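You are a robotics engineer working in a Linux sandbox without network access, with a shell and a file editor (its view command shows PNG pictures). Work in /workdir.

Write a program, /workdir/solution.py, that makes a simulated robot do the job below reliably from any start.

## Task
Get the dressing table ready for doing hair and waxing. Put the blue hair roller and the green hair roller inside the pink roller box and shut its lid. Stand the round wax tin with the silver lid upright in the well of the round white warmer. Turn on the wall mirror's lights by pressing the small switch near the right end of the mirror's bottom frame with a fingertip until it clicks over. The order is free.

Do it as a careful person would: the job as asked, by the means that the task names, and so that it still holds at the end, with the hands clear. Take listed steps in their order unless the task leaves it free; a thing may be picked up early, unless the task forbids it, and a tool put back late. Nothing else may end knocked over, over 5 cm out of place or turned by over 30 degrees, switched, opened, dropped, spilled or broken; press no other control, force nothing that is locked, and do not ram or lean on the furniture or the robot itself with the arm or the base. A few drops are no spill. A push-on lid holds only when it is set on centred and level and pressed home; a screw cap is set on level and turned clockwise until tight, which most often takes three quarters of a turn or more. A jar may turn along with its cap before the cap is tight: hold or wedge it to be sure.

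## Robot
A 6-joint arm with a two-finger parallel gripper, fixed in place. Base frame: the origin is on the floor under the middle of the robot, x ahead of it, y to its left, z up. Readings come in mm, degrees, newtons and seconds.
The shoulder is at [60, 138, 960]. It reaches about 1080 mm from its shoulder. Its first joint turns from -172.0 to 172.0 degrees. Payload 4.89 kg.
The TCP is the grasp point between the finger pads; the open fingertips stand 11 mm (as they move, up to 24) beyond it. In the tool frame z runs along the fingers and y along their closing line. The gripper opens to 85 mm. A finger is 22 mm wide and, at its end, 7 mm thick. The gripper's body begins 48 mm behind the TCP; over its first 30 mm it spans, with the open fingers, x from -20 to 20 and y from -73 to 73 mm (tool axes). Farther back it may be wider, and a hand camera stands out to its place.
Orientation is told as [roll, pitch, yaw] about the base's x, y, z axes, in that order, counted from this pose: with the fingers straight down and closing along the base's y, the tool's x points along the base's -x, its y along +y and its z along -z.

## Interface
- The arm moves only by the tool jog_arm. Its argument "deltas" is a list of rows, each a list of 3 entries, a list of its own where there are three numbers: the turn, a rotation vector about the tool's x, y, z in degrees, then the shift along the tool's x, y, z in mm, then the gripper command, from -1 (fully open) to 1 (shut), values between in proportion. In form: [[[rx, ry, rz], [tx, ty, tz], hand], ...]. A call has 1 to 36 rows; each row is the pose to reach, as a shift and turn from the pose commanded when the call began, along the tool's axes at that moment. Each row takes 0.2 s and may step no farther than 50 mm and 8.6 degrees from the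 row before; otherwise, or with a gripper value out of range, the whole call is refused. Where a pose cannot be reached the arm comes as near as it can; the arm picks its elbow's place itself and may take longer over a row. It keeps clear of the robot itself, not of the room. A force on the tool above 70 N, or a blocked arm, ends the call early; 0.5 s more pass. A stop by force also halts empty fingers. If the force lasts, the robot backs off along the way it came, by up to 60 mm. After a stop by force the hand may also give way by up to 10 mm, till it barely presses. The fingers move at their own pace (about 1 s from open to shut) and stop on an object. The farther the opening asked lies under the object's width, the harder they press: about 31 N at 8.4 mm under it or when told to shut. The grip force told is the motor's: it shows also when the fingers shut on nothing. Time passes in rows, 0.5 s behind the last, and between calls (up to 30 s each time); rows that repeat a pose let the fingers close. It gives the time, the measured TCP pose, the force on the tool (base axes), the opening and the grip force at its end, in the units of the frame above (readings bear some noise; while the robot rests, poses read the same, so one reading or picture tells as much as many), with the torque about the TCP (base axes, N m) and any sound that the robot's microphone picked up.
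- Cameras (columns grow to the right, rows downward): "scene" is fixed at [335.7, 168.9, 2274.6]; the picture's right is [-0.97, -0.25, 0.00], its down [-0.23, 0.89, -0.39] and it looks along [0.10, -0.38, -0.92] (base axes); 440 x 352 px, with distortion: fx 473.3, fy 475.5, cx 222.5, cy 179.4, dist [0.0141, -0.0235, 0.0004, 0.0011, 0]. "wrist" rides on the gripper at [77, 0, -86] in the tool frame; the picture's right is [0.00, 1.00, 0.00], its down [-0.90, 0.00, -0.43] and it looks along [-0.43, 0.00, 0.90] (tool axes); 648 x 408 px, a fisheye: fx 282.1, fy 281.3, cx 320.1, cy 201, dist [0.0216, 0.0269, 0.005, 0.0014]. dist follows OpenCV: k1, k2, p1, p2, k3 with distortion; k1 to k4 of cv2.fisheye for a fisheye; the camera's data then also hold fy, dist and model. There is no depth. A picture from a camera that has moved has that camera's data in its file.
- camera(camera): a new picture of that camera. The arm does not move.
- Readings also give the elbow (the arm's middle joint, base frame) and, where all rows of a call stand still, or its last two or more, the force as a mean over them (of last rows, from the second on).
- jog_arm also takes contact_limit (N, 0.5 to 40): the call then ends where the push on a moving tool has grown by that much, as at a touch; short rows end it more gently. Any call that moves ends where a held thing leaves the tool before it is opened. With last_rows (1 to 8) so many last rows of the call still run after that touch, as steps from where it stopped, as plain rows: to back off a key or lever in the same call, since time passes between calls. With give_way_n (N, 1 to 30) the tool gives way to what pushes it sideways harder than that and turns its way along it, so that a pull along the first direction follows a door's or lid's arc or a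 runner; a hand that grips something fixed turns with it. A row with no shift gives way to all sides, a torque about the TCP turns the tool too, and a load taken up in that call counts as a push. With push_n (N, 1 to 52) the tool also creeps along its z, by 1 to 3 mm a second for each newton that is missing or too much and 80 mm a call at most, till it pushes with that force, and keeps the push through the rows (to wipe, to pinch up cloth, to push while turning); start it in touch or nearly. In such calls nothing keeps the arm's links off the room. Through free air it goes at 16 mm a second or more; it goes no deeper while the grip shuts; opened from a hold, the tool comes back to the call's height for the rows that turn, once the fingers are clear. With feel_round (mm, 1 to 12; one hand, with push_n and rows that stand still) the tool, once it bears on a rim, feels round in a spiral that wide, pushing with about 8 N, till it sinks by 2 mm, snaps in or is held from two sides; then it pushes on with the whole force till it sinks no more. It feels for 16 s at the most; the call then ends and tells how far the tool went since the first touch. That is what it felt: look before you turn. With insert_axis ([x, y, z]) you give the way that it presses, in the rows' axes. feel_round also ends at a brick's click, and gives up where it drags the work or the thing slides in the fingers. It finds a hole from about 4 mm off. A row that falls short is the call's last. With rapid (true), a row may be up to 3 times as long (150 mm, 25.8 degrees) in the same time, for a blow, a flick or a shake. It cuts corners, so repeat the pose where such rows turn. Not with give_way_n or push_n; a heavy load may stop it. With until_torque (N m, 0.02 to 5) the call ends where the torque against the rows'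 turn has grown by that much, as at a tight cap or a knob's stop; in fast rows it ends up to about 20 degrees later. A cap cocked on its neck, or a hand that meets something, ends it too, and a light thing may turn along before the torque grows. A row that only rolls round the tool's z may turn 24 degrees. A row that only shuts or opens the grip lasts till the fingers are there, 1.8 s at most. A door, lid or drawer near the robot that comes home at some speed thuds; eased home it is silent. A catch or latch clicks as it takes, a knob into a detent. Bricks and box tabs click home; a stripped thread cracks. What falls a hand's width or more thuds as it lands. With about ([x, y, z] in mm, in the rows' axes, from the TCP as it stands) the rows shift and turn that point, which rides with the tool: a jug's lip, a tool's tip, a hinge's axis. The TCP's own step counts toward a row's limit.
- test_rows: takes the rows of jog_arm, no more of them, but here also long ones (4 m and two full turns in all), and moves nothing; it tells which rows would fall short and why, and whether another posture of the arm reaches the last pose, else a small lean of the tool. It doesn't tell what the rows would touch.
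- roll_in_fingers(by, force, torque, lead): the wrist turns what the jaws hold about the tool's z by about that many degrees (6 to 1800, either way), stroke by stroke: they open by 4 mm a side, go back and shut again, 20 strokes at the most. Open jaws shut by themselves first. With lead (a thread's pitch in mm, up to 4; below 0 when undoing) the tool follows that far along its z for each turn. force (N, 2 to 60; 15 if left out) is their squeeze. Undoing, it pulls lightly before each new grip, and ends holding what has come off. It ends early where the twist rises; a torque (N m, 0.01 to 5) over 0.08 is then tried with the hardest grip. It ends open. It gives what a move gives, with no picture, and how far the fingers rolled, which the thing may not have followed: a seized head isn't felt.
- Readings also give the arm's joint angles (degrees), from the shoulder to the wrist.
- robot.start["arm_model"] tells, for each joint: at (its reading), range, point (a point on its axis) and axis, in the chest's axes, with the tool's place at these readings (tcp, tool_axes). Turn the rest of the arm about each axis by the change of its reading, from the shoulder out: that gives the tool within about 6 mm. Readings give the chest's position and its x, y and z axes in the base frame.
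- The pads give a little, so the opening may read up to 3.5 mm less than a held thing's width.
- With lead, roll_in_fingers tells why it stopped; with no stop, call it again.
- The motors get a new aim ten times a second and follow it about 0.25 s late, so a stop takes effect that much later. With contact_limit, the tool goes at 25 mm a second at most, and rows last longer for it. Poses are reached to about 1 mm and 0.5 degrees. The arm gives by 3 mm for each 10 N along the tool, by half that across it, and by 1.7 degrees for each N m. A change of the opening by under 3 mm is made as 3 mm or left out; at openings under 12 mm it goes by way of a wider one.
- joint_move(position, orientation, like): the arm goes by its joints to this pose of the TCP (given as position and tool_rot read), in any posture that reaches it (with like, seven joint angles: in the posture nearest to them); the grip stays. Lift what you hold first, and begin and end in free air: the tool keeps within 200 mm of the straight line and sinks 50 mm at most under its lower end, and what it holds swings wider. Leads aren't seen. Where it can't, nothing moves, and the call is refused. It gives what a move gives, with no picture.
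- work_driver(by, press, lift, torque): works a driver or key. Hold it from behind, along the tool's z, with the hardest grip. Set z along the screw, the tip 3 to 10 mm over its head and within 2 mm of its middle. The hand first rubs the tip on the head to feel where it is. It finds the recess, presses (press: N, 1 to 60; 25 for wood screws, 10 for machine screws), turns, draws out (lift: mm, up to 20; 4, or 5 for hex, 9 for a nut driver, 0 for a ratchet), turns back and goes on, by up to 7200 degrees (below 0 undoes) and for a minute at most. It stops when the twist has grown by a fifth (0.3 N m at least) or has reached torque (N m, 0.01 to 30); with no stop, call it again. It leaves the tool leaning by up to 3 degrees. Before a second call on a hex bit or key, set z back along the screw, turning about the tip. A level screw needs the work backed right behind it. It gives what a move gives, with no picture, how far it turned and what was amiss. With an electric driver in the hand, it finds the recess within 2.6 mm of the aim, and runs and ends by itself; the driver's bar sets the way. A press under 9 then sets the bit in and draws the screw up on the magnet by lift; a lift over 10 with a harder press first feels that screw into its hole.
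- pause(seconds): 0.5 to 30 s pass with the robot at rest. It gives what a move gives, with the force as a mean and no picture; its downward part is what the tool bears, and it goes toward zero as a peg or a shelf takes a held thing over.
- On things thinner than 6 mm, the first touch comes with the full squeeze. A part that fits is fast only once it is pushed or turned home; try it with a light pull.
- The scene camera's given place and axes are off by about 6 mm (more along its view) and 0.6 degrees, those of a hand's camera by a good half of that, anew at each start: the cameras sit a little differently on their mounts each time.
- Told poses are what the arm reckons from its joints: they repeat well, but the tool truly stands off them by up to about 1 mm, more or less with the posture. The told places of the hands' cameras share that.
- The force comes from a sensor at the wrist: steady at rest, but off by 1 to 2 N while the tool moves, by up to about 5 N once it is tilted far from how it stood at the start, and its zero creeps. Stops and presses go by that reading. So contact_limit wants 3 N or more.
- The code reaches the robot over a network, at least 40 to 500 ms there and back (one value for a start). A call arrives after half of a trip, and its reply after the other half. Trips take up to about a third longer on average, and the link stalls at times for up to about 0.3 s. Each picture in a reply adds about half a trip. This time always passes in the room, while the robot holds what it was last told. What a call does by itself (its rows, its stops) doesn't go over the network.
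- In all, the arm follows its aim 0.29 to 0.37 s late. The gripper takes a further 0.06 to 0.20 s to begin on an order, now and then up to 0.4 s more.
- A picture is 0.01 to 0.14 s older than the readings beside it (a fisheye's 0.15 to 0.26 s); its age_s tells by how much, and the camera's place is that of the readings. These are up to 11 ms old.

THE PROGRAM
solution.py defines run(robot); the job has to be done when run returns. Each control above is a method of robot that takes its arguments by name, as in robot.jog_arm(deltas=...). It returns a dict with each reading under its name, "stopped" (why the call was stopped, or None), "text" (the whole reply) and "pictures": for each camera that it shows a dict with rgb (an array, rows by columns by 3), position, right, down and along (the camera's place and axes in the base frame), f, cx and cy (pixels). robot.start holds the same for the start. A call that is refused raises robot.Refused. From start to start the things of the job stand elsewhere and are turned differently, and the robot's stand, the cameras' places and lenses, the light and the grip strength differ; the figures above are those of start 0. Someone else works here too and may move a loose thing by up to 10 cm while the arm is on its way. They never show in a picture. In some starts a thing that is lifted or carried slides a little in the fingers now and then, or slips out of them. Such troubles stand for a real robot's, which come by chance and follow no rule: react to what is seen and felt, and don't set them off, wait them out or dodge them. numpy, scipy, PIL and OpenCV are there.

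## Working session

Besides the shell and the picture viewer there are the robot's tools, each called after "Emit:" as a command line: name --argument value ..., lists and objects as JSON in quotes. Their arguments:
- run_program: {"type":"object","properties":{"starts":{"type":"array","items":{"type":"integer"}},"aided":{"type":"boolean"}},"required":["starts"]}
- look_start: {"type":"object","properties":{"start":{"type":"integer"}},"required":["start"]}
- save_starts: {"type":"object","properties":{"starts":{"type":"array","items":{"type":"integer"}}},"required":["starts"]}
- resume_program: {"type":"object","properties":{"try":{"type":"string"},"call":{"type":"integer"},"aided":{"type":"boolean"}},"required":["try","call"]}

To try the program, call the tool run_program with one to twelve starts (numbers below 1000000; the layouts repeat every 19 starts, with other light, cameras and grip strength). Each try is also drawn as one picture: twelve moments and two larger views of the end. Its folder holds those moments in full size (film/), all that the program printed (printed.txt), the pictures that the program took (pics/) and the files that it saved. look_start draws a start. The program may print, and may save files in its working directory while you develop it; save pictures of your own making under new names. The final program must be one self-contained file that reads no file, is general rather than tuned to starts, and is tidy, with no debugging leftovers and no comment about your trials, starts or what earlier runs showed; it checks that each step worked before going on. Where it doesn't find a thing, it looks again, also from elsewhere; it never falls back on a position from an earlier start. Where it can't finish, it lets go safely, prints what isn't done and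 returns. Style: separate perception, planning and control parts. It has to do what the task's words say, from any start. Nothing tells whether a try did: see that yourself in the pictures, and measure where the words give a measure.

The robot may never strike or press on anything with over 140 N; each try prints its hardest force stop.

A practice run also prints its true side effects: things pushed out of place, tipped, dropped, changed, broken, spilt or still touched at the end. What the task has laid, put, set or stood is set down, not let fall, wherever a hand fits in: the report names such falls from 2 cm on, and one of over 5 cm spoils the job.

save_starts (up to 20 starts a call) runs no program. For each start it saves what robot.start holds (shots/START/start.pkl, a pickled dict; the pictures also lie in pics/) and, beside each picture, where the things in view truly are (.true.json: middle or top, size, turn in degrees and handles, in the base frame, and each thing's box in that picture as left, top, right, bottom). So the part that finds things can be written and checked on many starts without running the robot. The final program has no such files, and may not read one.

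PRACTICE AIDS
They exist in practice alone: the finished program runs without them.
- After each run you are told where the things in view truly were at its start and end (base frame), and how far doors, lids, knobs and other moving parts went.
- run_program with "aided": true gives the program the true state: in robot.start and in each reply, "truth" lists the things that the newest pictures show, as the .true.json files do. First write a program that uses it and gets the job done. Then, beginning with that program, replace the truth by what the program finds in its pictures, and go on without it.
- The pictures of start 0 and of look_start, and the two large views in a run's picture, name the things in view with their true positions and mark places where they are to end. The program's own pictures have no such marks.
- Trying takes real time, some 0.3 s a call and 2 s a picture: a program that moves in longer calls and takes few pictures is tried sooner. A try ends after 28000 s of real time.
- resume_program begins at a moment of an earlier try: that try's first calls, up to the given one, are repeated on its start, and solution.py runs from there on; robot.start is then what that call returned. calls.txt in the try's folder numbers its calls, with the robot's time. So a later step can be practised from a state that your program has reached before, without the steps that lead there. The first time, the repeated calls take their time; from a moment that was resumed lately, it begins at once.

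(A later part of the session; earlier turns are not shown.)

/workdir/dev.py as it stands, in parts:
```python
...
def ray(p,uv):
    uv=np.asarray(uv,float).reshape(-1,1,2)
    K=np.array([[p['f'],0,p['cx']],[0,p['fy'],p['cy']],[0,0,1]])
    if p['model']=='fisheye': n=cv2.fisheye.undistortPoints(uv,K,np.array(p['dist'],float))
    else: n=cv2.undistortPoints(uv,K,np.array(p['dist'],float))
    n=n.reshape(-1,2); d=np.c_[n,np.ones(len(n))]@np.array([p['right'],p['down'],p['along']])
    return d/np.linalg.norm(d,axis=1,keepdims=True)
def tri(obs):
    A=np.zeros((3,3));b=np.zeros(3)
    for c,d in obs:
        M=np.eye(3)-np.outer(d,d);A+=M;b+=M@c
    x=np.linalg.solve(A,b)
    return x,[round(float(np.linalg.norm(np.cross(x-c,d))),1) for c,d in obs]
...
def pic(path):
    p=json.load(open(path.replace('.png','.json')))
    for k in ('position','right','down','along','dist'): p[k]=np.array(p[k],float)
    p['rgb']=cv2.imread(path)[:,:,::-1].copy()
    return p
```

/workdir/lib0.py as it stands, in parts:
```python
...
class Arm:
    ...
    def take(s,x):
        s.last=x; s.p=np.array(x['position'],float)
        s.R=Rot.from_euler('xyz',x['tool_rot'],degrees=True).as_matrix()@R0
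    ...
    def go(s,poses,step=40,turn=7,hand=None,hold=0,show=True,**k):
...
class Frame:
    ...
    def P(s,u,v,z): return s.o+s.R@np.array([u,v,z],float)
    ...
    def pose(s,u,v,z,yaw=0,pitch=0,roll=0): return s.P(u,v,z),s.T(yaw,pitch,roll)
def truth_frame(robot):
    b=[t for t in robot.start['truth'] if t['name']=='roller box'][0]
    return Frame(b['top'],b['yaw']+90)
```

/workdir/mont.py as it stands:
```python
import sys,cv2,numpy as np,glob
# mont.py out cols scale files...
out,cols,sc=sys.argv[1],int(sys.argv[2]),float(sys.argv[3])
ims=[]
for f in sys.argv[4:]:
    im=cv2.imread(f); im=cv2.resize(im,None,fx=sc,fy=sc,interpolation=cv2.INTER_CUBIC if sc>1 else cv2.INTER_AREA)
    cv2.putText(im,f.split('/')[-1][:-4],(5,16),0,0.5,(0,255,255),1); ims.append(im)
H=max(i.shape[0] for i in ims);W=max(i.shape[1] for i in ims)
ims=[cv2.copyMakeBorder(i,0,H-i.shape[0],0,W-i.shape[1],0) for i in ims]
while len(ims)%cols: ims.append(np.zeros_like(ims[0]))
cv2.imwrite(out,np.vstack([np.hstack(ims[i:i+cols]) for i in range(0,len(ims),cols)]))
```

View /workdir/v/a.png

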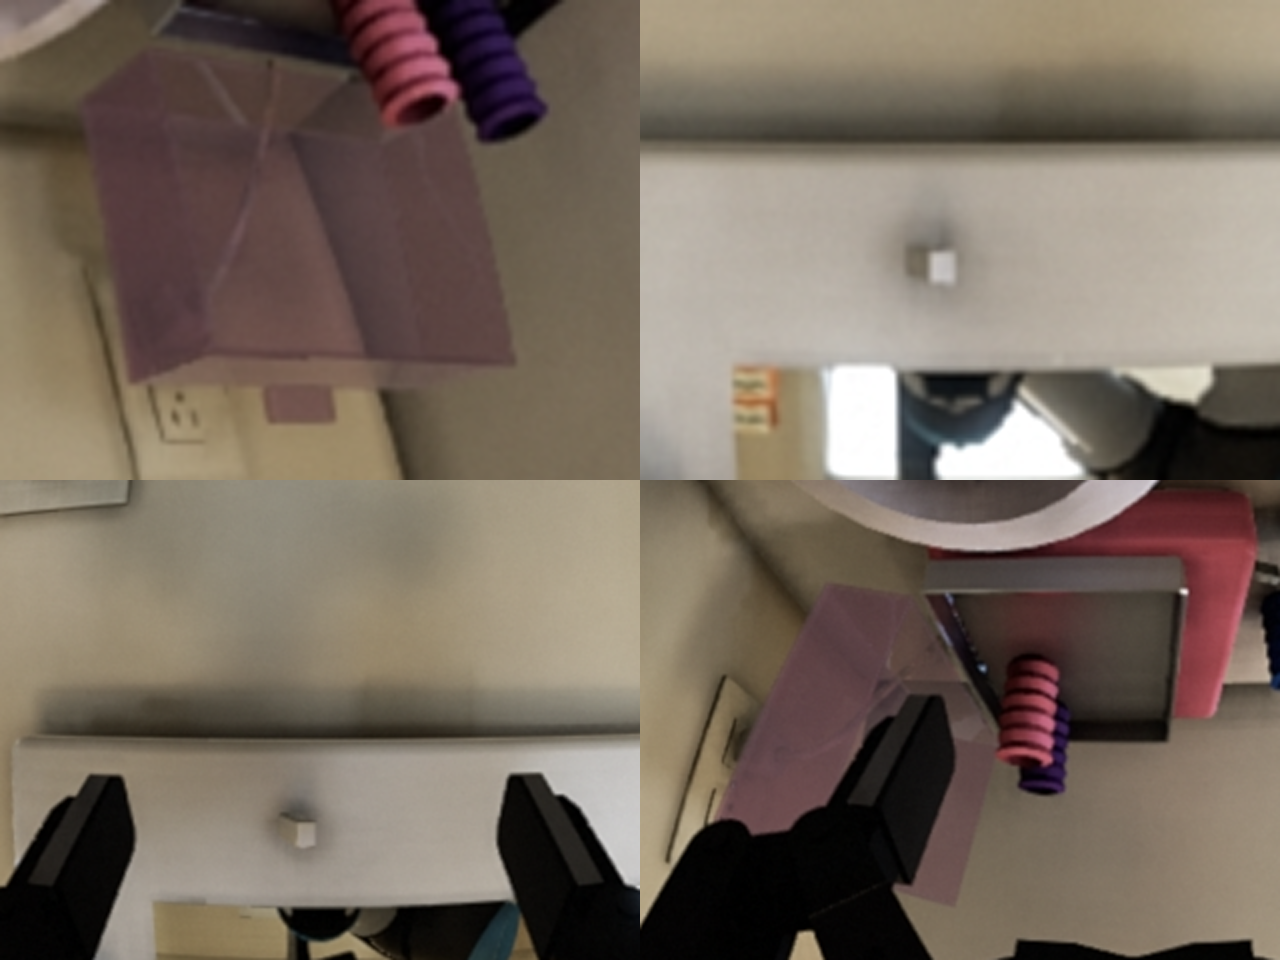

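```bash
cd /workdir; cat > m1.py <<'E'
from dev import *
d='runs/003_start1/pics/'
o=np.array([587,490,0.])
def T(n,uv):
    p=pic(d+n+'_wrist.png'); return p['position']-o,ray(p,uv)[0]
def onz(n,uv,z):
    c,r=T(n,uv);return (c+r*(z-c[2])/r[2]).round(1)
def onu(n,uv,u):
    c,r=T(n,uv);return (c+r*(u-c[0])/r[0]).round(1)
def t(name,*a):
    x,e=tri([T(*b) for b in a]); print(name,x.round(1),e)
t('tray front-right corner',('007',(1545-1296,128)),('009',(232,606-408)),('011',(1115-648,531-408)),('024',(70+(1185-640)/2,140+(590-480)/2)),('004',(951-648,244)))
t('tray front-left corner',('007',(1741-1296,131)),('009',(472,604-408)),('011',(1258-648,548-408)),('024',(70+(1168-640)/2,140+(741-480)/2)),('004',(1118-648,243)))
t('switch tip',('030',(240+(943-640)/4,190+267/4)),('032',(160+305/2,100+(833-480)/2)))
t('frame right bottom corner',('030',(1510-1296,1453-1224)),('032',(160+18/2,100+(739-480)/2)),('027',(764-648,1496-1224)))
t('glass right bottom corner',('030',(240+(732-640)/4,190+365/4)),('032',(160+153/2,100+(902-480)/2)))
print('lid rim right',onu('027',(480+210/4,90+350/4),83.5),'left',onu('027',(480+515/4,90+363/4),83.5))
print('tab',[onu('027',(480+a/4,90+b/4),132) for a,b in [(263,387),(332,387),(265,423),(335,423)]])
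print('lid top right',onu('027',(480+128/4,90+385/4),138),onu('007',(1533-1296,367),138),onu('002',(353,350),138))
for n,uv in [('002',(476,108)),('002',(640,165)),('004',(1141-648,100)),('004',(1290-648,125)),('016',(562,985-816)),('016',(640,1035-816)),('007',(1755-1296,22))]:
    c,r=T(n,uv); print(n,'at v=130',(c+r*(130-c[1])/r[1]).round(),'v=150',(c+r*(150-c[1])/r[1]).round())
print('table left',onz('002',(481,66),780),onz('004',(1148-648,18),780),onz('016',(578,888-816),780))
for z in (860,865,870,875,880):
    a=[onz('011',uv,z) for uv in [(228,200),(410,200),(319,285),(319,137)]]; b=[onz('011',uv,z) for uv in [(253,205),(385,205),(319,266),(319,156)]]
    print(z,[x[:2].tolist() for x in a],[x[:2].tolist() for x in b])
    print('    ',onz('014',(318,247),z),onz('014',(318,295),z),onz('002',(284,240),z),onz('002',(284,281),z))
E
python3 m1.py
```

```text
tray front-right corner [-59.4 -96.7 842.8] [0.5, 1.8, 1.4, 2.7, 3.0]
tray front-left corner [-59.2  88.9 841.8] [0.4, 1.7, 3.7, 3.0, 1.7]
switch tip [ 181.2 -626.4 1112.4] [0.0, 0.0]
frame right bottom corner [ 188.7 -740.5 1084.9] [0.2, 2.9, 2.7]
glass right bottom corner [ 186.  -683.1 1141.2] [0.4, 0.4]
lid rim right [  83.5 -101.9  965.9] left [ 83.5  83.6 965.6]
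tab [array([132. , -27.9, 959.2]), array([132. ,  15.8, 958.4]), array([132. , -32.3, 975.1]), array([132. ,  11.3, 974.9])]
lid top right [138.  -97.7 957.1] [ 138.  -110.6  954.7] [138.  -95.9 953. ]
002 at v=130 [-237.  130.  762.] v=150 [-234.  150.  728.]
002 at v=130 [-238.  130. 1082.] v=150 [-235.  150. 1071.]
004 at v=130 [-213.  130.  769.] v=150 [-212.  150.  738.]
004 at v=130 [-223.  130.  962.] v=150 [-223.  150.  950.]
016 at v=130 [-213.  130.  776.] v=150 [-207.  150.  758.]
016 at v=130 [-207.  130.  880.] v=150 [-201.  150.  870.]
007 at v=130 [-179.  130.  768.] v=150 [-188.  150.  727.]
table left [-312.4  120.2  780. ] [-310.6  121.7  780. ] [-314.6  117.8  780. ]
860 [[0.1, -281.4], [-0.3, -144.4], [82.6, -212.8], [-46.7, -212.7]] [[4.2, -262.2], [3.9, -163.5], [61.0, -212.8], [-33.4, -212.7]]
     [ -29.3 -212.9  860. ] [  48.6 -213.7  860. ] [ -28.  -209.3  860. ] [  59.9 -215.5  860. ]
865 [[-2.2, -279.5], [-2.6, -146.2], [78.0, -212.8], [-47.8, -212.6]] [[1.8, -260.8], [1.5, -164.8], [57.0, -212.7], [-34.8, -212.6]]
     [ -36.4 -212.8  865. ] [  38.1 -213.6  865. ] [ -31.3 -208.5  865. ] [  55.5 -214.6  865. ]
870 [[-4.6, -277.6], [-5.0, -148.0], [73.5, -212.7], [-48.9, -212.6]] [[-0.7, -259.4], [-1.0, -166.0], [53.0, -212.7], [-36.3, -212.6]]
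     [ -43.5 -212.7  870. ] [  27.6 -213.5  870. ] [ -34.6 -207.8  870. ] [  51.  -213.8  870. ]
875 [[-6.9, -275.8], [-7.3, -149.8], [68.9, -212.7], [-50.0, -212.5]] [[-3.2, -258.0], [-3.4, -167.3], [49.0, -212.7], [-37.7, -212.5]]
     [ -50.6 -212.6  875. ] [  17.1 -213.3  875. ] [ -37.9 -207.   875. ] [  46.5 -212.9  875. ]
880 [[-9.3, -273.9], [-9.6, -151.6], [64.3, -212.6], [-51.1, -212.5]] [[-5.6, -256.7], [-5.9, -168.6], [45.0, -212.6], [-39.2, -212.5]]
     [ -57.7 -212.5  880. ] [   6.6 -213.2  880. ] [ -41.2 -206.2  880. ] [  42.1 -212.   880. ]
```

```bash
cd /workdir; cat lib0.py > solution.py; cat >> solution.py <<'E'
def run(robot):
    F=truth_frame(robot); A=Arm(robot)
    def look(names=('roller box lid',)):
        y=robot.camera(camera='wrist')
        for t in y['truth']:
            if t['name'] in names: print('   ',t['name'],(F.R.T@(np.array(t['centre'])-F.o)).round(),t.get('now'),t.get('tilt'))
    def W(w): return 1-2*w/85
    # tin
    A.go([F.pose(-207,-130,950)])
    A.go([F.pose(-207,-130,853)],contact_limit=6)
    x=A.go([(A.p,A.R)],hand=1.,hold=3); print(x['text'])
    look(['honey wax tin'])
    A.go([F.pose(-207,-130,960)],step=20,hold=2); look(['honey wax tin'])
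    A.go([F.pose(13,-210,960)],step=20,hold=2); look(['honey wax tin'])
    x=A.go([F.pose(13,-210,880)],contact_limit=5); print(x['text']); look(['honey wax tin'])
    A.go([(A.p,A.R)],hand=-1.,hold=2)
    A.go([F.pose(13,-210,980)]); look(['honey wax tin'])
    # roller
    A.go([F.pose(-134,5,980,90)],hand=W(55)); A.go([F.pose(-134,5,880,90)]);look(['hair roller'])
    A.go([F.pose(-134,5,838,90)],contact_limit=5)
    x=A.go([(A.p,A.R)],hand=W(24),hold=2); print(x['text']);look(['hair roller'])
    A.go([F.pose(-134,5,920,90)],step=20,hold=2); look(['hair roller'])
    A.go([F.pose(-20,-10,920,0)],step=20,hold=2); look(['hair roller'])
    x=A.go([F.pose(-20,-10,878,0)],contact_limit=4); print(x['text']); look(['hair roller'])
    A.go([(A.p,A.R)],hand=W(48),hold=2)
    A.go([F.pose(-20,-10,1020,0)]); look(['hair roller'])
    # lid
    def tip(u,z,pitch,v=0,yaw=0):
        R=F.T(yaw,pitch); return F.P(u,v,z)-24*R[:,2],R
    A.go([tip(120,1010,-25),tip(160,990,-25),tip(160,962,-25)],hand=1.,step=15); look()
    def arc(a,r=139,off=60.4-100): 
        b=np.radians(100-a+60.4); return 62+r*np.cos(b),846+r*np.sin(b)
    for a in (90,75,60,45,30):
        u,z=arc(a); u+=12
        x=A.go([tip(u,z,-25)],step=5,hold=2); look()
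        x=A.go([tip(u+8,z+3,-25)],step=5,hold=2); robot.pause(seconds=2); look()
    print(x['text'])
    A.go([tip(-50,1060,-25)])
    robot.camera(camera='scene')
    A.go([F.pose(-50,-400,1100,0,-45),F.pose(80,-600,1110,0,-60)])
    A.go([tip(140,1107,-60,-590)])
    x=A.go([tip(195,1107,-60,-590)],contact_limit=4); print(x['text'], F.R.T@(A.p+24*A.R[:,2]-F.o))
    t=F.R.T@(A.p+24*A.R[:,2]-F.o)
    A.go([tip(t[0]-6,1107,-60,-590)]); look(['mirror light switch'])
    for v in range(-608,-632,-3):
        x=A.go([tip(t[0]-6,1107,-60,v)],hold=2); print(x['text'].split('\n')[-3:]); look(['mirror light switch'])
    A.go([tip(100,1107,-60,v)]); look(['mirror light switch'])
    robot.camera(camera='scene')
E
```

```text
(no output)
```

Emit:
run_program --starts '[1]' --aided true

```text
start 1: the program ran to its end; ended at 120 s after 81 calls; force stops 0; side effects: wax tin/cap was pushed out of place; wax tin/cap came off; wax tin was dropped, not set down; honey wax tin was let fall 11 cm into its place; picture: runs/004_start1/film.png
truly, at the start (base frame, mm): hair roller middle [453.0, 495.0, 811.0], turned -142.0 degrees; roller box top [587.0, 490.0, 827.0], turned -90.0 degrees; hair roller middle [454.0, 414.0, 811.0], turned -103.0 degrees; roller box lid middle [695.0, 490.0, 903.0], turned to 100.0 degrees (shut 0.0, open 100.0); honey wax tin middle [380.0, 360.0, 816.0], turned -90.0 degrees; wax warmer well top [600.0, 280.0, 815.0], turned -90.0 degrees; mirror light switch middle [762.0, -137.0, 1110.0], turned to -0.0 degrees (shut 0.0, open 40.0)
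truly, at the end (base frame, mm): hair roller middle [568.0, 480.0, 860.0], turned 128.0 degrees; hair roller middle [454.0, 414.0, 811.0], turned -103.0 degrees; roller box lid middle [608.0, 490.0, 907.0], turned to 26.9 degrees (shut 0.0, open 100.0); honey wax tin middle [380.0, 359.0, 816.0], turned -90.0 degrees; wax warmer well top [600.0, 280.0, 815.0], turned -90.0 degrees; mirror light switch middle [762.0, -143.0, 1110.0], turned to 40.0 degrees (shut 0.0, open 40.0); hair dryer plug middle [779.0, -250.0, 942.0], turned -90.0 degrees; nail lamp plug middle [779.0, -250.0, 897.0], turned -90.0 degrees; nail lamp middle [621.0, -190.0, 825.0], turned -90.0 degrees; nail lamp cord middle [719.0, -223.0, 839.0]; curling iron plug middle [779.0, 130.0, 942.0], turned -90.0 degrees; curling iron cord middle [700.0, 104.0, 854.0]; wax warmer plug middle [779.0, 130.0, 897.0], turned -90.0 degrees; hair dryer cord middle [542.0, -327.0, 807.0]; hair dryer middle [420.0, -115.0, 820.0], turned -90.0 degrees; curling clamp middle [466.0, 105.0, 822.0], turned to -0.0 degrees (shut 0.0, open 18.0)
truly, parts that move: roller box lid turns from 0 (shut) to 100 (open) degrees: 100 at the start, 26.9 to 100 on the way, 26.9 at the end; mirror light switch turns from 0 (shut) to 40 (open) degrees: -0 at the start, -0 to 40 on the way, 40 at the end; wax warmer dial turns from 0 (shut) to 180 (open) degrees: 0 at the start, 0 to 0 on the way, 0 at the end; curling clamp turns from 0 (shut) to 18 (open) degrees: -0 at the start, -0 to -0 on the way, -0 at the end; wide dresser drawer slides from 0 (shut) to 336 (open) mm: 0 at the start, 0 to 0 on the way, 0 at the end; curling iron key slides from 0 (shut) to 3 (open) mm: -0 at the start, -0 to -0 on the way, -0 at the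 end; roller box switch turns from 0 (shut) to 40 (open) degrees: 0 at the start, 0 to 0 on the way, 0 at the end; nail lamp key slides from 0 (shut) to 3 (open) mm: -0 at the start, -0 to -0 on the way, -0 at the end
t axes: [[1.0, 0.0, 0.0], [0.0, 1.0, 0.0], [0.0, 0.0, 1.0]]']
    mirror light switch [ 174. -627. 1110.] 0.5 None
at [737.4, -120.8, 1119.7] [-0.3, -60.2, 0.2] err [-0.2  0.2  0.7] F [-0.4, 2.0, -1.1] w 0.0 23.2  
["joints allow a turn about the tool's z of: [190.0, -150.0]", 'chest position: [0.0, 0.0, 960.1]', 'chest axes: [[1.0, 0.0, 0.0], [0.0, 1.0, 0.0], [0.0, 0.0, 1.0]]']
    mirror light switch [ 174. -628. 1110.] 9.3 None
at [737.1, -124.0, 1118.8] [-0.3, -60.2, 0.2] err [-0.5  0.  -0.2] F [0.0, 1.5, -1.1] w 0.0 22.8  
["joints allow a turn about the tool's z of: [190.0, -150.0]", 'chest position: [0.0, 0.0, 960.1]', 'chest axes: [[1.0, 0.0, 0.0], [0.0, 1.0, 0.0], [0.0, 0.0, 1.0]]']
    mirror light switch [ 174. -630. 1110.] 19.6 None
at [738.5, -127.4, 1118.9] [0.0, -59.7, -0.1] err [ 0.9 -0.4 -0.1] F [0.2, 0.7, -1.3] w 0.0 23.2  
['chest position: [0.0, 0.0, 960.1]', 'chest axes: [[1.0, 0.0, 0.0], [0.0, 1.0, 0.0], [0.0, 0.0, 1.0]]', 'heard: click']
    mirror light switch [ 175. -633. 1110.] 39.9 None
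at [737.7, -130.0, 1118.9] [0.0, -59.7, -0.1] err [ 0.1  0.  -0.1] F [-0.4, 0.1, -1.7] w 0.0 22.3  
["joints allow a turn about the tool's z of: [190.0, -150.0]", 'chest position: [0.0, 0.0, 960.1]', 'chest axes: [[1.0, 0.0, 0.0], [0.0, 1.0, 0.0], [0.0, 0.0, 1.0]]']
    mirror light switch [ 175. -633. 1110.] 39.9 None
at [737.4, -131.0, 1118.6] [0.9, -60.3, -0.1] err [-0.2  2.  -0.4] F [-1.0, 5.8, -2.2] w 0.0 22.2  
["joints allow a turn about the tool's z of: [190.0, -150.0]", 'chest position: [0.0, 0.1, 960.1]', 'chest axes: [[1.0, 0.0, 0.0], [0.0, 1.0, -0.0002], [0.0, 0.0002, 1.0]]']
    mirror light switch [ 175. -633. 1110.] 40.0 None
at [737.4, -131.0, 1118.7] [0.5, -60.0, 0.0] err [-0.2  5.  -0.3] F [-1.4, 18.3, -4.6] w 0.0 22.3  
["joints allow a turn about the tool's z of: [190.0, -150.0]", 'chest position: [0.0, 0.5, 960.1]', 'chest axes: [[1.0, 0.0, 0.0], [0.0, 1.0, -0.0006], [0.0, 0.0006, 1.0]]']
    mirror light switch [ 175. -633. 1110.] 40.0 None
at [737.3, -131.2, 1118.6] [-0.1, -60.1, 1.0] err [-0.3  7.8 -0.4] F [-5.8, 36.8, -6.1] w 0.0 22.5  
["joints allow a turn about the tool's z of: [190.0, -150.0]", 'chest position: [-0.1, 1.0, 960.1]', 'chest axes: [[1.0, 0.0, 0.0001], [0.0, 1.0, -0.0012], [-0.0001, 0.0012, 1.0]]']
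    mirror light switch [ 175. -633. 1110.] 40.0 None
at [667.0, -151.2, 1119.8] [-1.1, -60.1, -0.6] err [  0.8 -12.2   0.8] F [0.4, 1.2, -2.1] w 0.0 23.4  
    mirror light switch [ 175. -633. 1110.] 40.0 None
```

```bash
cd /workdir; grep -v -E "^(chest|elbow|joint|\[)" runs/004_start1/printed.txt | cut -c1-150 | head -110
```

```text
at [379.6, 359.4, 950.1] [-0.1, 0.2, 0.0] err [-0.4 -0.6  0.1] F [-0.5, -0.5, 0.0] w 85.3 0.1  
at [380.6, 360.9, 853.1] [0.0, 0.0, 0.0] err [0.6 0.9 0.1] F [0.2, -0.3, -0.1] w 85.3 0.0  
at [380.8, 360.8, 853.8] [-0.2, 0.0, 0.0] err [ 0.2 -0.1  0.7] F [-0.5, -0.9, 2.3] w 76.2 31.6  
clock: 10.0
position: [380.8, 360.8, 853.8]
tool_rot: [-0.2, 0.0, 0.0]
ft_force: [-0.5, -0.9, 2.3]
mean force: [-0.26, -0.75, 1.37]
wrist_torque: [0.04, -0.01, 0.0]
grip_width: 76.2
grip_force: 31.6
    honey wax tin [-207. -129.  816.] None 0
at [379.9, 358.9, 960.2] [0.0, -0.2, 0.0] err [-0.1 -1.1  0.2] F [-0.1, -0.1, -0.7] w 76.2 30.5  
    honey wax tin [-207. -131.  816.] None 0
at [600.6, 280.6, 958.5] [0.0, -0.1, 0.0] err [ 0.6  0.6 -1.5] F [-0.4, -0.5, -0.2] w 76.2 30.8  
    honey wax tin [-207. -131.  816.] None 0
at [599.2, 280.1, 880.7] [0.0, -0.1, 0.0] err [-0.8  0.1  0.7] F [-0.4, -0.1, -0.3] w 76.2 31.9  
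clock: 20.8
position: [599.2, 280.1, 880.7]
tool_rot: [0.0, -0.1, 0.0]
ft_force: [-0.4, -0.1, -0.3]
wrist_torque: [0.02, -0.05, 0.01]
grip_width: 76.2
grip_force: 31.9
    honey wax tin [-207. -131.  816.] None 0
at [599.3, 280.1, 880.9] [0.1, 0.3, 0.0] err [0.1 0.  0.2] F [0.5, -0.7, -0.3] w 84.7 0.2  
at [599.0, 280.0, 979.7] [0.5, -0.2, 0.0] err [-1.   0.  -0.3] F [0.0, 0.1, 0.0] w 84.7 0.2  
    honey wax tin [-207. -131.  816.] None 0
at [453.6, 495.0, 978.3] [0.2, 0.6, 90.0] err [ 0.6  0.  -1.7] F [0.6, -0.6, -0.8] w 54.7 0.1  
at [452.8, 495.5, 880.2] [-0.3, -0.2, 89.9] err [-0.2  0.5  0.2] F [-0.2, 0.1, -0.5] w 54.7 0.0  
    hair roller [-134.    5.  811.] None 0
    hair roller [-133.  -76.  811.] None 0
    hair roller [ 23.   0. 860.] None 0
    hair roller [ 23.  60. 860.] None 0
at [453.2, 494.8, 839.1] [0.0, -0.4, 89.9] err [ 0.2 -0.2  1.1] F [-0.6, 1.8, 2.4] w 54.7 0.4  
at [452.9, 494.7, 837.8] [0.2, 0.2, 90.0] err [-0.3 -0.1 -1.3] F [0.0, 0.6, -0.3] w 31.6 19.4  
clock: 34.2
position: [452.9, 494.7, 837.8]
tool_rot: [0.2, 0.2, 90.0]
ft_force: [0.0, 0.6, -0.3]
mean force: [0.18, 0.5, 0.69]
wrist_torque: [-0.08, 0.0, 0.0]
grip_width: 31.6
grip_force: 19.4
    hair roller [-133.    5.  811.] None 0
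    hair roller [-133.  -76.  811.] None 0
    hair roller [ 23.   0. 860.] None 0
    hair roller [ 23.  60. 860.] None 0
at [453.0, 494.8, 919.6] [0.0, 0.0, 89.9] err [ 0.  -0.2 -0.4] F [-0.2, -0.7, -0.8] w 31.6 19.1  
    hair roller [-133.    5.  893.] None 1
    hair roller [-133.  -76.  811.] None 0
    hair roller [ 23.   0. 860.] None 0
    hair roller [ 23.  60. 860.] None 0
at [567.5, 480.4, 920.2] [0.2, -0.1, 0.2] err [0.5 0.4 0.2] F [-0.2, -0.6, -0.1] w 31.6 18.8  
    hair roller [-19. -10. 894.] None 0
    hair roller [-133.  -76.  811.] None 0
    hair roller [ 23.   0. 860.] None 0
    hair roller [ 23.  60. 860.] None 0
STOP clock: 43.5
position: [567.6, 480.4, 886.8]
tool_rot: [0.2, -0.1, 0.3]
ft_force: [0.9, -0.3, 1.1]
wrist_torque: [0.07, 0.1, 0.01]
grip_width: 31.6
grip_force: 18.8
stopped in row 2: the force on the tool changed by as much as was asked; the commanded pose now lies on the row's line, as far along as the tool got
at [567.6, 480.4, 886.8] [0.2, -0.1, 0.3] err [0.6 0.4 8.8] F [0.9, -0.3, 1.1] w 31.6 18.8  
clock: 43.5
position: [567.6, 480.4, 886.8]
tool_rot: [0.2, -0.1, 0.3]
ft_force: [0.9, -0.3, 1.1]
wrist_torque: [0.07, 0.1, 0.01]
grip_width: 31.6
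grip_force: 18.8
stopped in row 2: the force on the tool changed by as much as was asked; the commanded pose now lies on the row's line, as far along as the tool got
    hair roller [-19. -10. 860.] None 0
    hair roller [-133.  -76.  811.] None 0
    hair roller [ 23.   0. 860.] None 0
    hair roller [ 23.  60. 860.] None 0
at [567.5, 480.5, 886.8] [0.2, -0.1, 0.3] err [-0.1  0.1  0. ] F [0.9, -0.4, 0.3] w 48.3 0.1  
at [566.7, 479.8, 1019.5] [-0.1, -0.1, -0.2] err [-0.3 -0.2 -0.5] F [0.1, -0.2, -0.7] w 48.3 0.0  
    hair roller [-19. -10. 860.] None 0
    hair roller [-133.  -76.  811.] None 0
    hair roller [ 23.   0. 860.] None 0
    hair roller [ 23.  60. 860.] None 0
at [736.7, 490.0, 983.4] [0.0, -24.9, -0.2] err [-0.2  0.  -0.4] F [-0.6, -0.6, 0.3] w 0.0 22.4  
    roller box lid [108.   0. 903.] 100.0 None
at [697.7, 490.7, 998.8] [0.1, -25.0, 0.2] err [0.2 0.7 0.1] F [0.3, 0.2, -0.3] w 0.0 22.4  
    roller box lid [ 93.   0. 913.] 86.0 None
at [705.2, 489.3, 1001.6] [0.0, -25.0, -0.3] err [-0.3 -0.7 -0.1] F [-0.2, 0.3, -0.8] w 0.0 22.8  
    roller box lid [ 93.   0. 913.] 86.0 None
at [662.4, 489.9, 1006.8] [0.1, -25.1, 0.3] err [ 0.4 -0.1  0.5] F [0.3, -0.9, 0.0] w 0.0 23.1  
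    roller box lid [ 77.   0. 918.] 72.7 None
at [669.9, 489.9, 1008.9] [-0.3, -24.9, 0.1] err [-0.1 -0.1 -0.4] F [-0.3, 0.4, -0.8] w 0.0 22.9  
    roller box lid [ 77.   0. 918.] 72.6 None
at [625.8, 489.7, 1005.1] [0.2, -25.0, -0.1] err [ 0.  -0.3  0.6] F [0.5, -0.5, -0.2] w 0.0 22.9  
    roller box lid [ 58.   0. 919.] 58.0 None
at [633.6, 490.3, 1006.9] [0.2, -25.0, -0.1] err [-0.2  0.3 -0.6] F [-0.4, 0.4, -0.8] w 0.0 22.6  
    roller box lid [ 58.   0. 919.] 58.0 None
at [591.2, 489.9, 993.6] [-0.3, -24.9, 0.1] err [-0.  -0.1  0.3] F [0.5, -0.1, 0.2] w 0.0 21.7  
    roller box lid [ 38.   0. 916.] 42.3 None
at [599.5, 490.4, 995.7] [0.2, -25.0, -0.1] err [ 0.3  0.4 -0.6] F [-0.8, 0.1, 0.2] w 0.0 22.8  
    roller box lid [ 38.   0. 916.] 42.2 None
at [560.5, 489.8, 974.4] [-0.3, -25.0, 0.1] err [-0.3 -0.2  0.8] F [0.0, -0.6, -0.1] w 0.0 22.7  
    roller box lid [ 21.   0. 907.] 26.9 None
at [568.7, 490.1, 976.2] [0.2, -25.1, -0.1] err [-0.1  0.1 -0.4] F [-0.4, -0.7, -0.8] w 0.0 23.1  
    roller box lid [ 21.   0. 907.] 26.9 None
clock: 88.3
position: [568.7, 490.1, 976.2]
tool_rot: [0.2, -25.1, -0.1]
```

View /workdir/runs/004_start1/film.png

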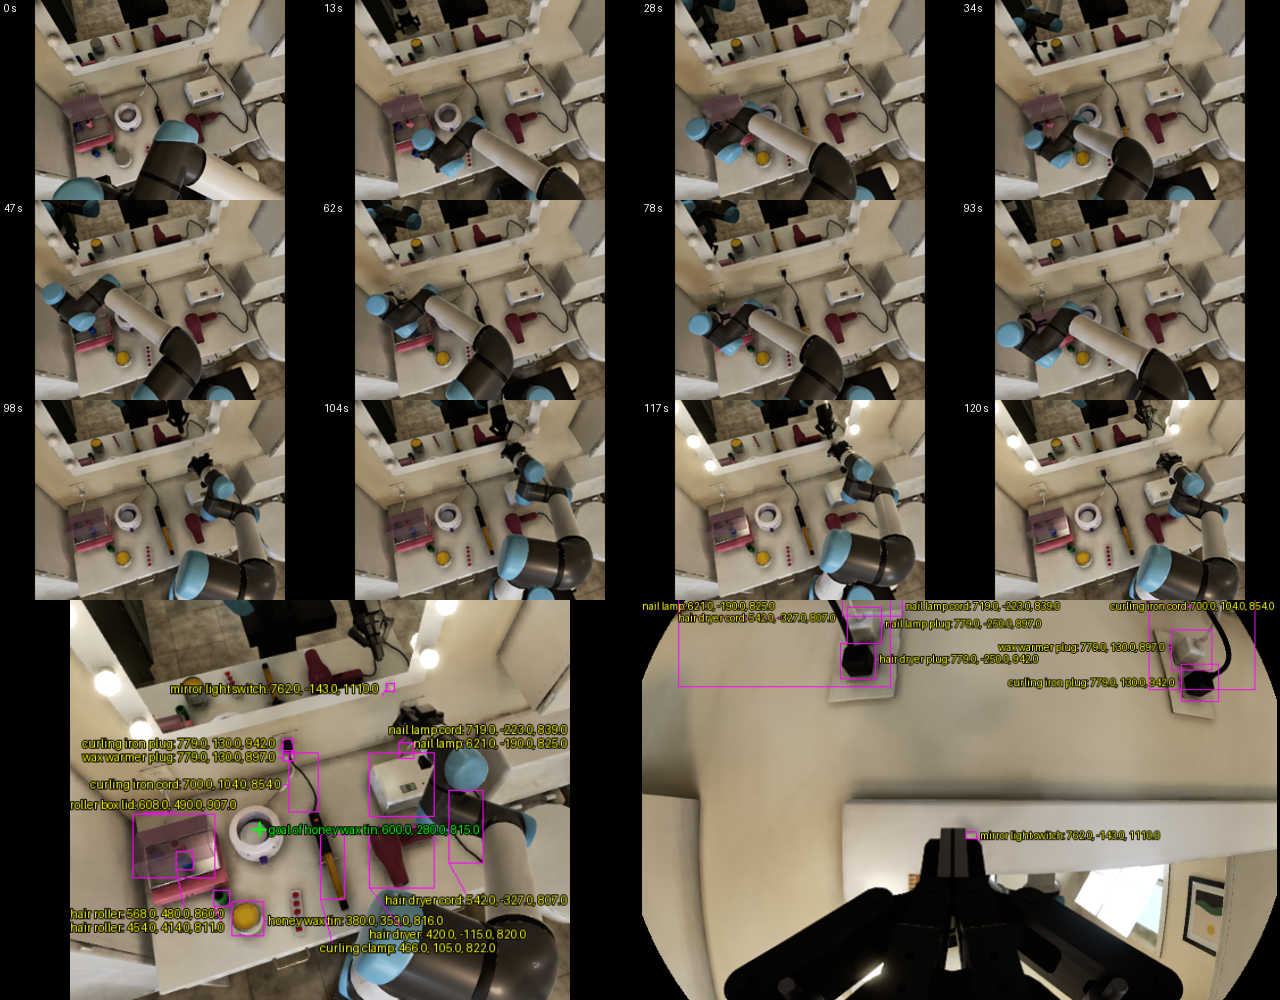

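```bash
cd /workdir; cat lib0.py > solution.py; cat >> solution.py <<'E'
def run(robot):
    F=truth_frame(robot); A=Arm(robot)
    def look(names=('honey wax tin',)):
        y=robot.camera(camera='wrist')
        for t in y['truth']:
            if t['name'] in names: print('   ',t['name'],(F.R.T@(np.array(t['centre'])-F.o)).round(),t.get('now'),t.get('tilt'))
    def W(w): return 1-2*w/85
    def tip(u,v,z,yaw=0,pitch=0,L=24):
        R=F.T(yaw,pitch); return F.P(u,v,z)-L*R[:,2],R
    def touch(u,v,z0,z1):
        A.go([tip(u,v,z0)],hand=1.,show=False)
        x=A.r.jog_arm(deltas=[[[0,0,0],[0,0,(z0-z1)*i/10],1] for i in range(1,11)],contact_limit=3); A.take(x)
        print('touch',u,v,A.p[2],x['ft_force'],x['stopped']); A.go([tip(u,v,z0)],show=False)
    A.go([tip(-100,-250,950)],hand=1.)
    touch(-100,-250,800,770)
    A.go([tip(-100,-250,900)],hand=1.)
    touch(13,-267,885,850)
    touch(13,-210,885,850)
    touch(13,-210,835,805)
    A.go([tip(13,-210,900)])
    touch(-207,-130,875,840)
    A.go([tip(-207,-130,950)],hand=-1.,hold=3)
    # side views: camera low on the right
    A.go([F.pose(-207,-170,900,90,-45)]); look()
    A.go([F.pose(-207,-140,880,90,-55)]); look()
    A.go([F.pose(-207,-140,950,90,-55)])
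    A.go([F.pose(-207,-170,950,0,-30)])
    A.go([F.pose(-230,-130,900,0,-60)])
    A.go([F.pose(-260,-130,860,0,-70)]); look()
    A.go([F.pose(-260,-130,950,0,-30)])
    # deep top grasp
    A.go([F.pose(-207,-130,950)]); A.go([F.pose(-207,-130,870)])
    A.go([F.pose(-207,-130,828)],contact_limit=6)
    x=A.go([(A.p,A.R)],hand=1.,hold=3); look()
    A.go([F.pose(-207,-130,840)],step=3,hold=3); look()
    A.go([F.pose(-207,-130,826)],contact_limit=5)
    A.go([(A.p,A.R)],hand=-1.,hold=3); 
    A.go([F.pose(-207,-130,950)]); look()
E
```

```text
(no output)
```

Emit:
run_program --starts '[1]' --aided true

```text
start 1: the program ran to its end; ended at 65 s after 40 calls; force stops 0; side effects: none; picture: runs/005_start1/film.png
truly, at the start (base frame, mm): hair roller middle [453.0, 495.0, 811.0], turned -142.0 degrees; roller box top [587.0, 490.0, 827.0], turned -90.0 degrees; hair roller middle [454.0, 414.0, 811.0], turned -103.0 degrees; roller box lid middle [695.0, 490.0, 903.0], turned to 100.0 degrees (shut 0.0, open 100.0); honey wax tin middle [380.0, 360.0, 816.0], turned -90.0 degrees; wax warmer well top [600.0, 280.0, 815.0], turned -90.0 degrees; mirror light switch middle [762.0, -137.0, 1110.0], turned to -0.0 degrees (shut 0.0, open 40.0)
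truly, at the end (base frame, mm): hair roller middle [453.0, 495.0, 811.0], turned -142.0 degrees; roller box top [587.0, 490.0, 827.0], turned -90.0 degrees; hair roller middle [454.0, 414.0, 811.0], turned -103.0 degrees; roller box lid middle [695.0, 490.0, 903.0], turned to 100.0 degrees (shut 0.0, open 100.0); honey wax tin middle [380.0, 361.0, 816.0], turned -90.0 degrees; wax warmer well top [600.0, 280.0, 815.0], turned -90.0 degrees; mirror light switch middle [762.0, -137.0, 1110.0], turned to -0.0 degrees (shut 0.0, open 40.0); honey wax tin lid middle [380.0, 361.0, 848.0], turned -90.0 degrees; wax warmer dial middle [518.0, 280.0, 820.0], turned to 0.0 degrees (shut 0.0, open 180.0); press-on nail stand middle [360.0, 230.0, 789.0], turned -10.0 degrees; wax warmer middle [600.0, 280.0, 822.0], turned -90.0 degrees; hot roller box middle [570.0, 490.0, 812.0], turned -90.0 degrees; hair roller middle [610.0, 490.0, 860.0], turned -90.0 degrees; curling clamp middle [466.0, 105.0, 822.0], turned to -0.0 degrees (shut 0.0, open 18.0); wide dresser drawer middle [447.0, 281.0, 663.0], slid to 0.0 (shut 0.0, open 336.0); hair roller middle [610.0, 550.0, 860.0], turned -90.0 degrees
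truly, parts that move: roller box lid turns from 0 (shut) to 100 (open) degrees: 100 at the start, 100 to 100 on the way, 100 at the end; mirror light switch turns from 0 (shut) to 40 (open) degrees: -0 at the start, -0 to -0 on the way, -0 at the end; wax warmer dial turns from 0 (shut) to 180 (open) degrees: 0 at the start, 0 to 0 on the way, 0 at the end; curling clamp turns from 0 (shut) to 18 (open) degrees: -0 at the start, -0 to -0 on the way, -0 at the end; wide dresser drawer slides from 0 (shut) to 336 (open) mm: 0 at the start, 0 to 0 on the way, 0 at the end; roller box switch turns from 0 (shut) to 40 (open) degrees: 0 at the start, 0 to 0 on the way, 0 at the end
the force on the tool changed by as much as was asked; the commanded pose now lies on the row's line, as far along as the tool got
at [379.5, 359.9, 974.2] [0.0, -0.2, 0.3] err [-0.5 -0.1  0.2] F [0.2, -0.3, -0.5] w 85.3 0.1  
at [380.0, 319.9, 899.5] [-0.1, -45.2, 89.8] err [ 0.  -0.1 -0.5] F [-1.2, 0.0, -1.7] w 85.3 0.0  
    honey wax tin [-207. -130.  816.] None 0
at [379.8, 349.8, 880.1] [0.1, -54.6, 90.3] err [-0.2 -0.2  0.1] F [-1.2, 0.0, -2.1] w 85.3 0.1  
    honey wax tin [-207. -130.  816.] None 0
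at [379.3, 349.9, 950.2] [0.1, -55.1, 89.7] err [-0.7 -0.1  0.2] F [-0.5, 0.4, -1.5] w 85.3 0.1  
at [380.4, 320.1, 949.7] [0.1, -30.3, 0.1] err [ 0.4  0.1 -0.3] F [0.6, 0.0, -1.2] w 85.3 0.0  
at [357.0, 359.9, 900.2] [-0.1, -59.4, 0.1] err [ 0.  -0.1  0.2] F [0.5, 0.6, -0.5] w 85.3 0.2  
at [327.5, 360.4, 859.5] [0.1, -70.4, -0.5] err [ 0.5  0.4 -0.5] F [0.4, 0.8, -1.8] w 85.3 0.0  
    honey wax tin [-207. -130.  816.] None 0
at [326.8, 360.0, 949.9] [-0.3, -30.2, 0.1] err [-0.2  0.  -0.1] F [0.2, 0.4, -0.9] w 85.3 0.1  
at [379.7, 359.8, 950.0] [0.2, 0.3, 0.0] err [-0.3 -0.2  0. ] F [0.2, -0.3, -0.8] w 85.3 0.1  
at [380.8, 360.6, 870.4] [0.2, 0.2, 0.0] err [0.8 0.6 0.4] F [0.2, -0.4, 0.0] w 85.3 0.1  
at [380.1, 359.2, 827.8] [0.0, -0.3, 0.0] err [ 0.1 -0.8 -0.2] F [-0.5, -0.5, -0.4] w 85.3 0.0  
at [380.1, 359.3, 828.1] [0.1, -0.3, 0.0] err [0.  0.1 0.3] F [-0.3, -0.5, -0.3] w 76.2 31.0  
    honey wax tin [-207. -131.  816.] None 0
at [379.8, 360.4, 839.4] [-0.4, -0.2, 0.0] err [-0.2  0.4 -0.6] F [-0.2, -0.4, -2.2] w 76.2 31.2  
    honey wax tin [-207. -129.  827.] None 0
STOP clock: 61.3
position: [379.7, 360.3, 828.3]
tool_rot: [0.2, 0.2, 0.0]
ft_force: [0.0, -0.4, -1.7]
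wrist_torque: [0.06, 0.0, 0.01]
grip_width: 76.2
grip_force: 30.9
joint angles: [32.1, 15.0, 0.0, 124.9, 139.9, 89.7, 32.1]
elbow: [150.1, 65.1, 1370.0]
joints allow a turn about the tool's z of: [140.0, -200.0]
chest position: [0.0, 0.0, 960.1]
chest axes: [[1.0, 0.0, 0.0], [0.0, 1.0, 0.0], [0.0, 0.0, 1.0]]
stopped in row 1: the force on the tool changed by as much as was asked; the commanded pose now lies on the row's line, as far along as the tool got
at [379.7, 360.3, 828.3] [0.2, 0.2, 0.0] err [-0.3  0.3  2.3] F [0.0, -0.4, -1.7] w 76.2 30.9  
at [379.8, 360.4, 828.4] [0.2, 0.2, 0.0] err [0.1 0.1 0.1] F [-0.1, -0.7, 0.3] w 85.3 0.0  
at [380.2, 360.2, 950.1] [-0.1, 0.1, 0.0] err [0.2 0.2 0.1] F [-0.4, -0.7, -0.9] w 85.3 0.1  
    honey wax tin [-207. -129.  816.] None 0
```

```bash
cd /workdir; grep touch runs/005_start1/printed.txt | cut -c1-60; python3 mont.py v/a.png 2 1.4 $(ls runs/005_start1/pics/*wrist.png | tail -n +2 | head -4);  ls runs/005_start1/pics/*wrist.png
```

```text
touch -100 -250 803.9 [0.0, 0.1, 0.9] stopped in row 9: the 
touch 13 -267 888.7 [0.1, -0.2, 0.9] stopped in row 8: the f
touch 13 -210 873.9 [-0.7, -0.3, 0.1] None
touch 13 -210 838.7 [0.3, 0.3, -0.1] stopped in row 9: the f
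touch -207 -130 878.8 [0.1, 0.1, 0.9] stopped in row 8: the 
runs/005_start1/pics/000_wrist.png
runs/005_start1/pics/027_wrist.png
runs/005_start1/pics/029_wrist.png
runs/005_start1/pics/035_wrist.png
runs/005_start1/pics/043_wrist.png
runs/005_start1/pics/045_wrist.png
runs/005_start1/pics/050_wrist.png
```

View /workdir/v/a.png

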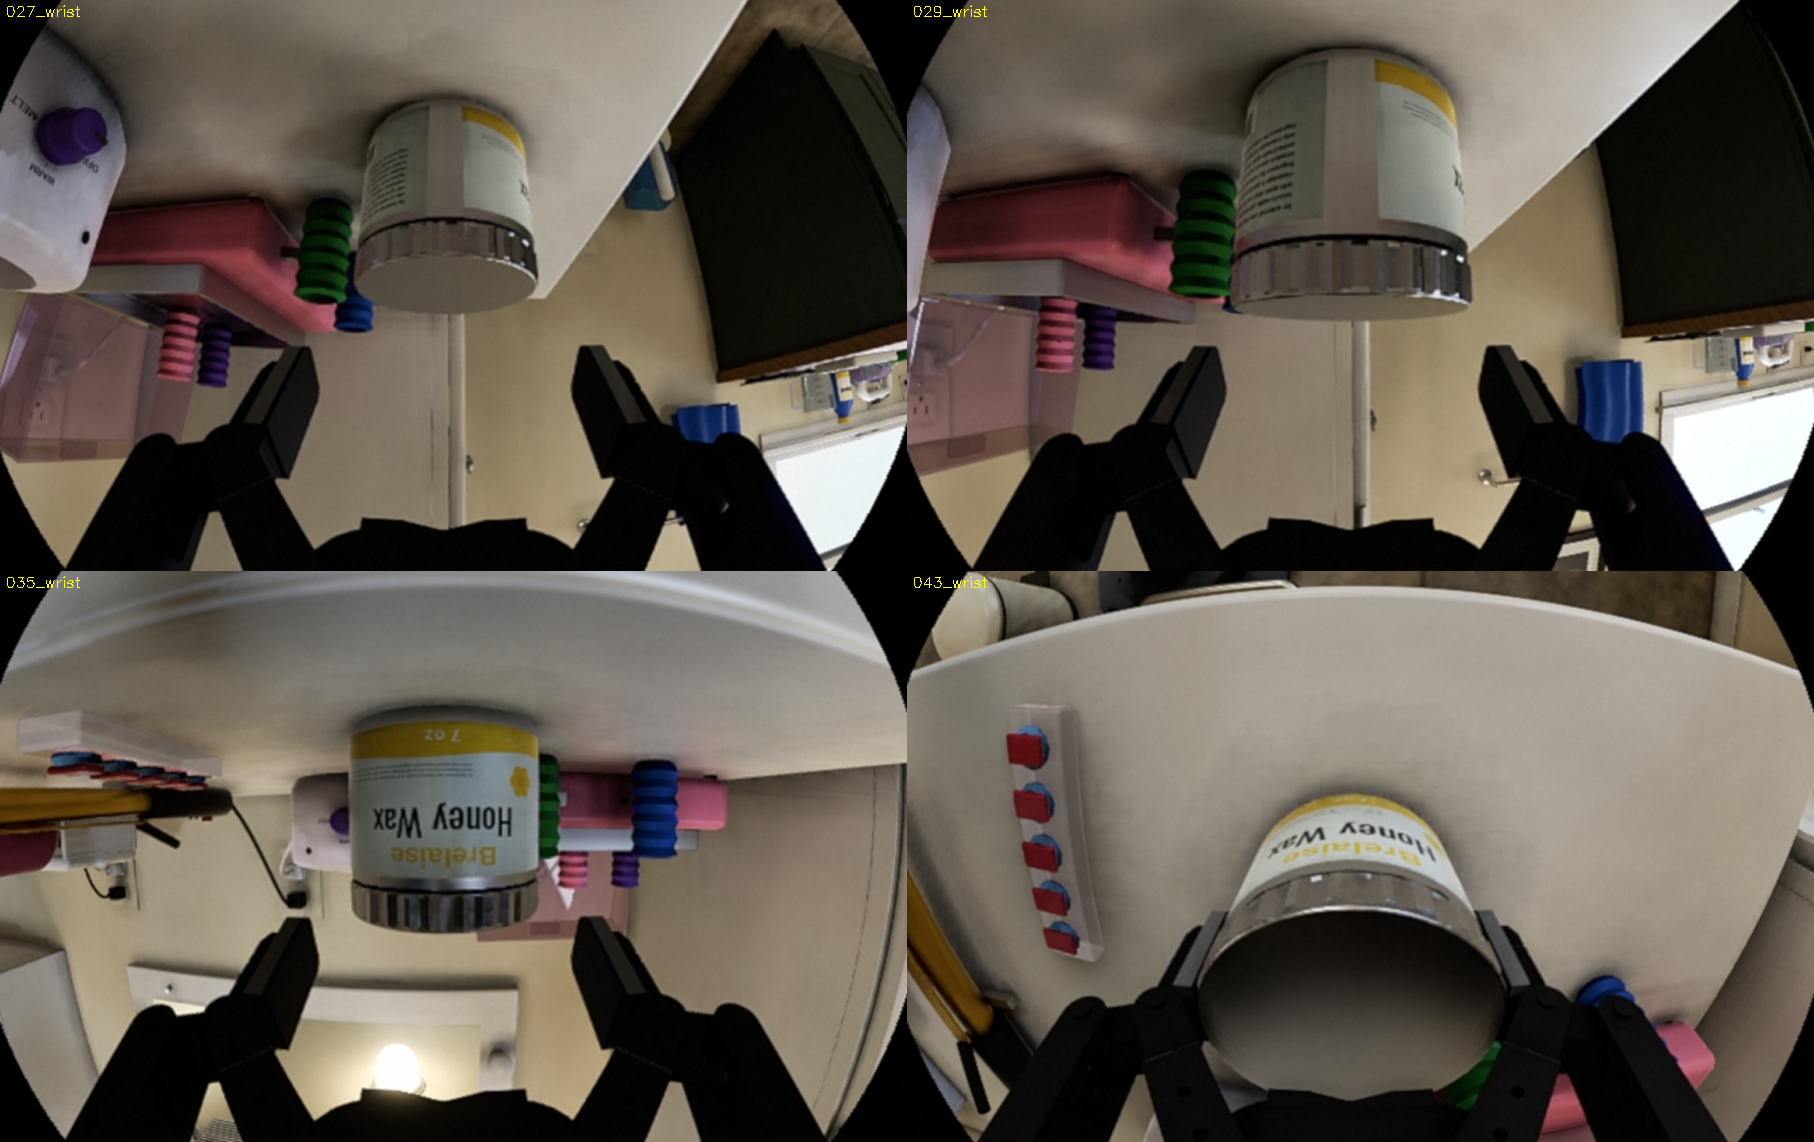

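```bash
cd /workdir; grep -A12 "STOP" runs/004_start1/printed.txt | grep -E "position|\] \[" | tail -4 | cut -c1-120;  grep -E "commanded pose.*\[" runs/004_start1/printed.txt | cut -c150-; cat lib0.py > solution.py; cat >> solution.py <<'E'
def run(robot):
    F=truth_frame(robot); A=Arm(robot)
    loc=lambda c:F.R.T@(np.array(c)-F.o)
    rollers=[loc(t['centre']) for t in robot.start['truth'] if t['name']=='hair roller']
    log=[]
    def look(name,*a,hand=-1.):
        A.go([F.pose(*a)],show=False,hand=hand,hold=1)
        y=robot.camera(camera='wrist')
        log.append((name,dict(A.last),y['pictures']['wrist'],y['truth']))
    look('overA',-170,-110,1100,0,10)
    look('overB',-60,-130,1080,0,10)
    look('box',0,-10,1010,0,0)
    look('warm0',25,-210,950,0)
    look('warm1',13,-198,950,80)
    look('warm2',13,-222,950,-80)
    look('tin0',-190,-130,940)
    look('tin1',-207,-130,885)
    for i,r in enumerate(rollers[:2]):
        look(f'roll{i}',r[0],min(r[1],60),910,90,hand=-0.25)
    A.go([F.pose(-150,-150,1000)],show=False)
    look('mirF',-100,-400,1160,0,-60)
    look('mirA',70,-600,1135,0,-65)
    look('mirB',70,-660,1135,0,-65)
    pickle.dump(dict(log=log,o=F.o,a=F.a,start=robot.start),open('log.pkl','wb'))
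E
```

```text
position: [567.6, 480.4, 886.8]
chest position: [0.0, 0.0, 960.1]
position: [743.6, -99.6, 1119.3]
chest position: [0.0, 0.0, 960.1]
[ 177.42639716 -589.65296576 1107.37278843]
```

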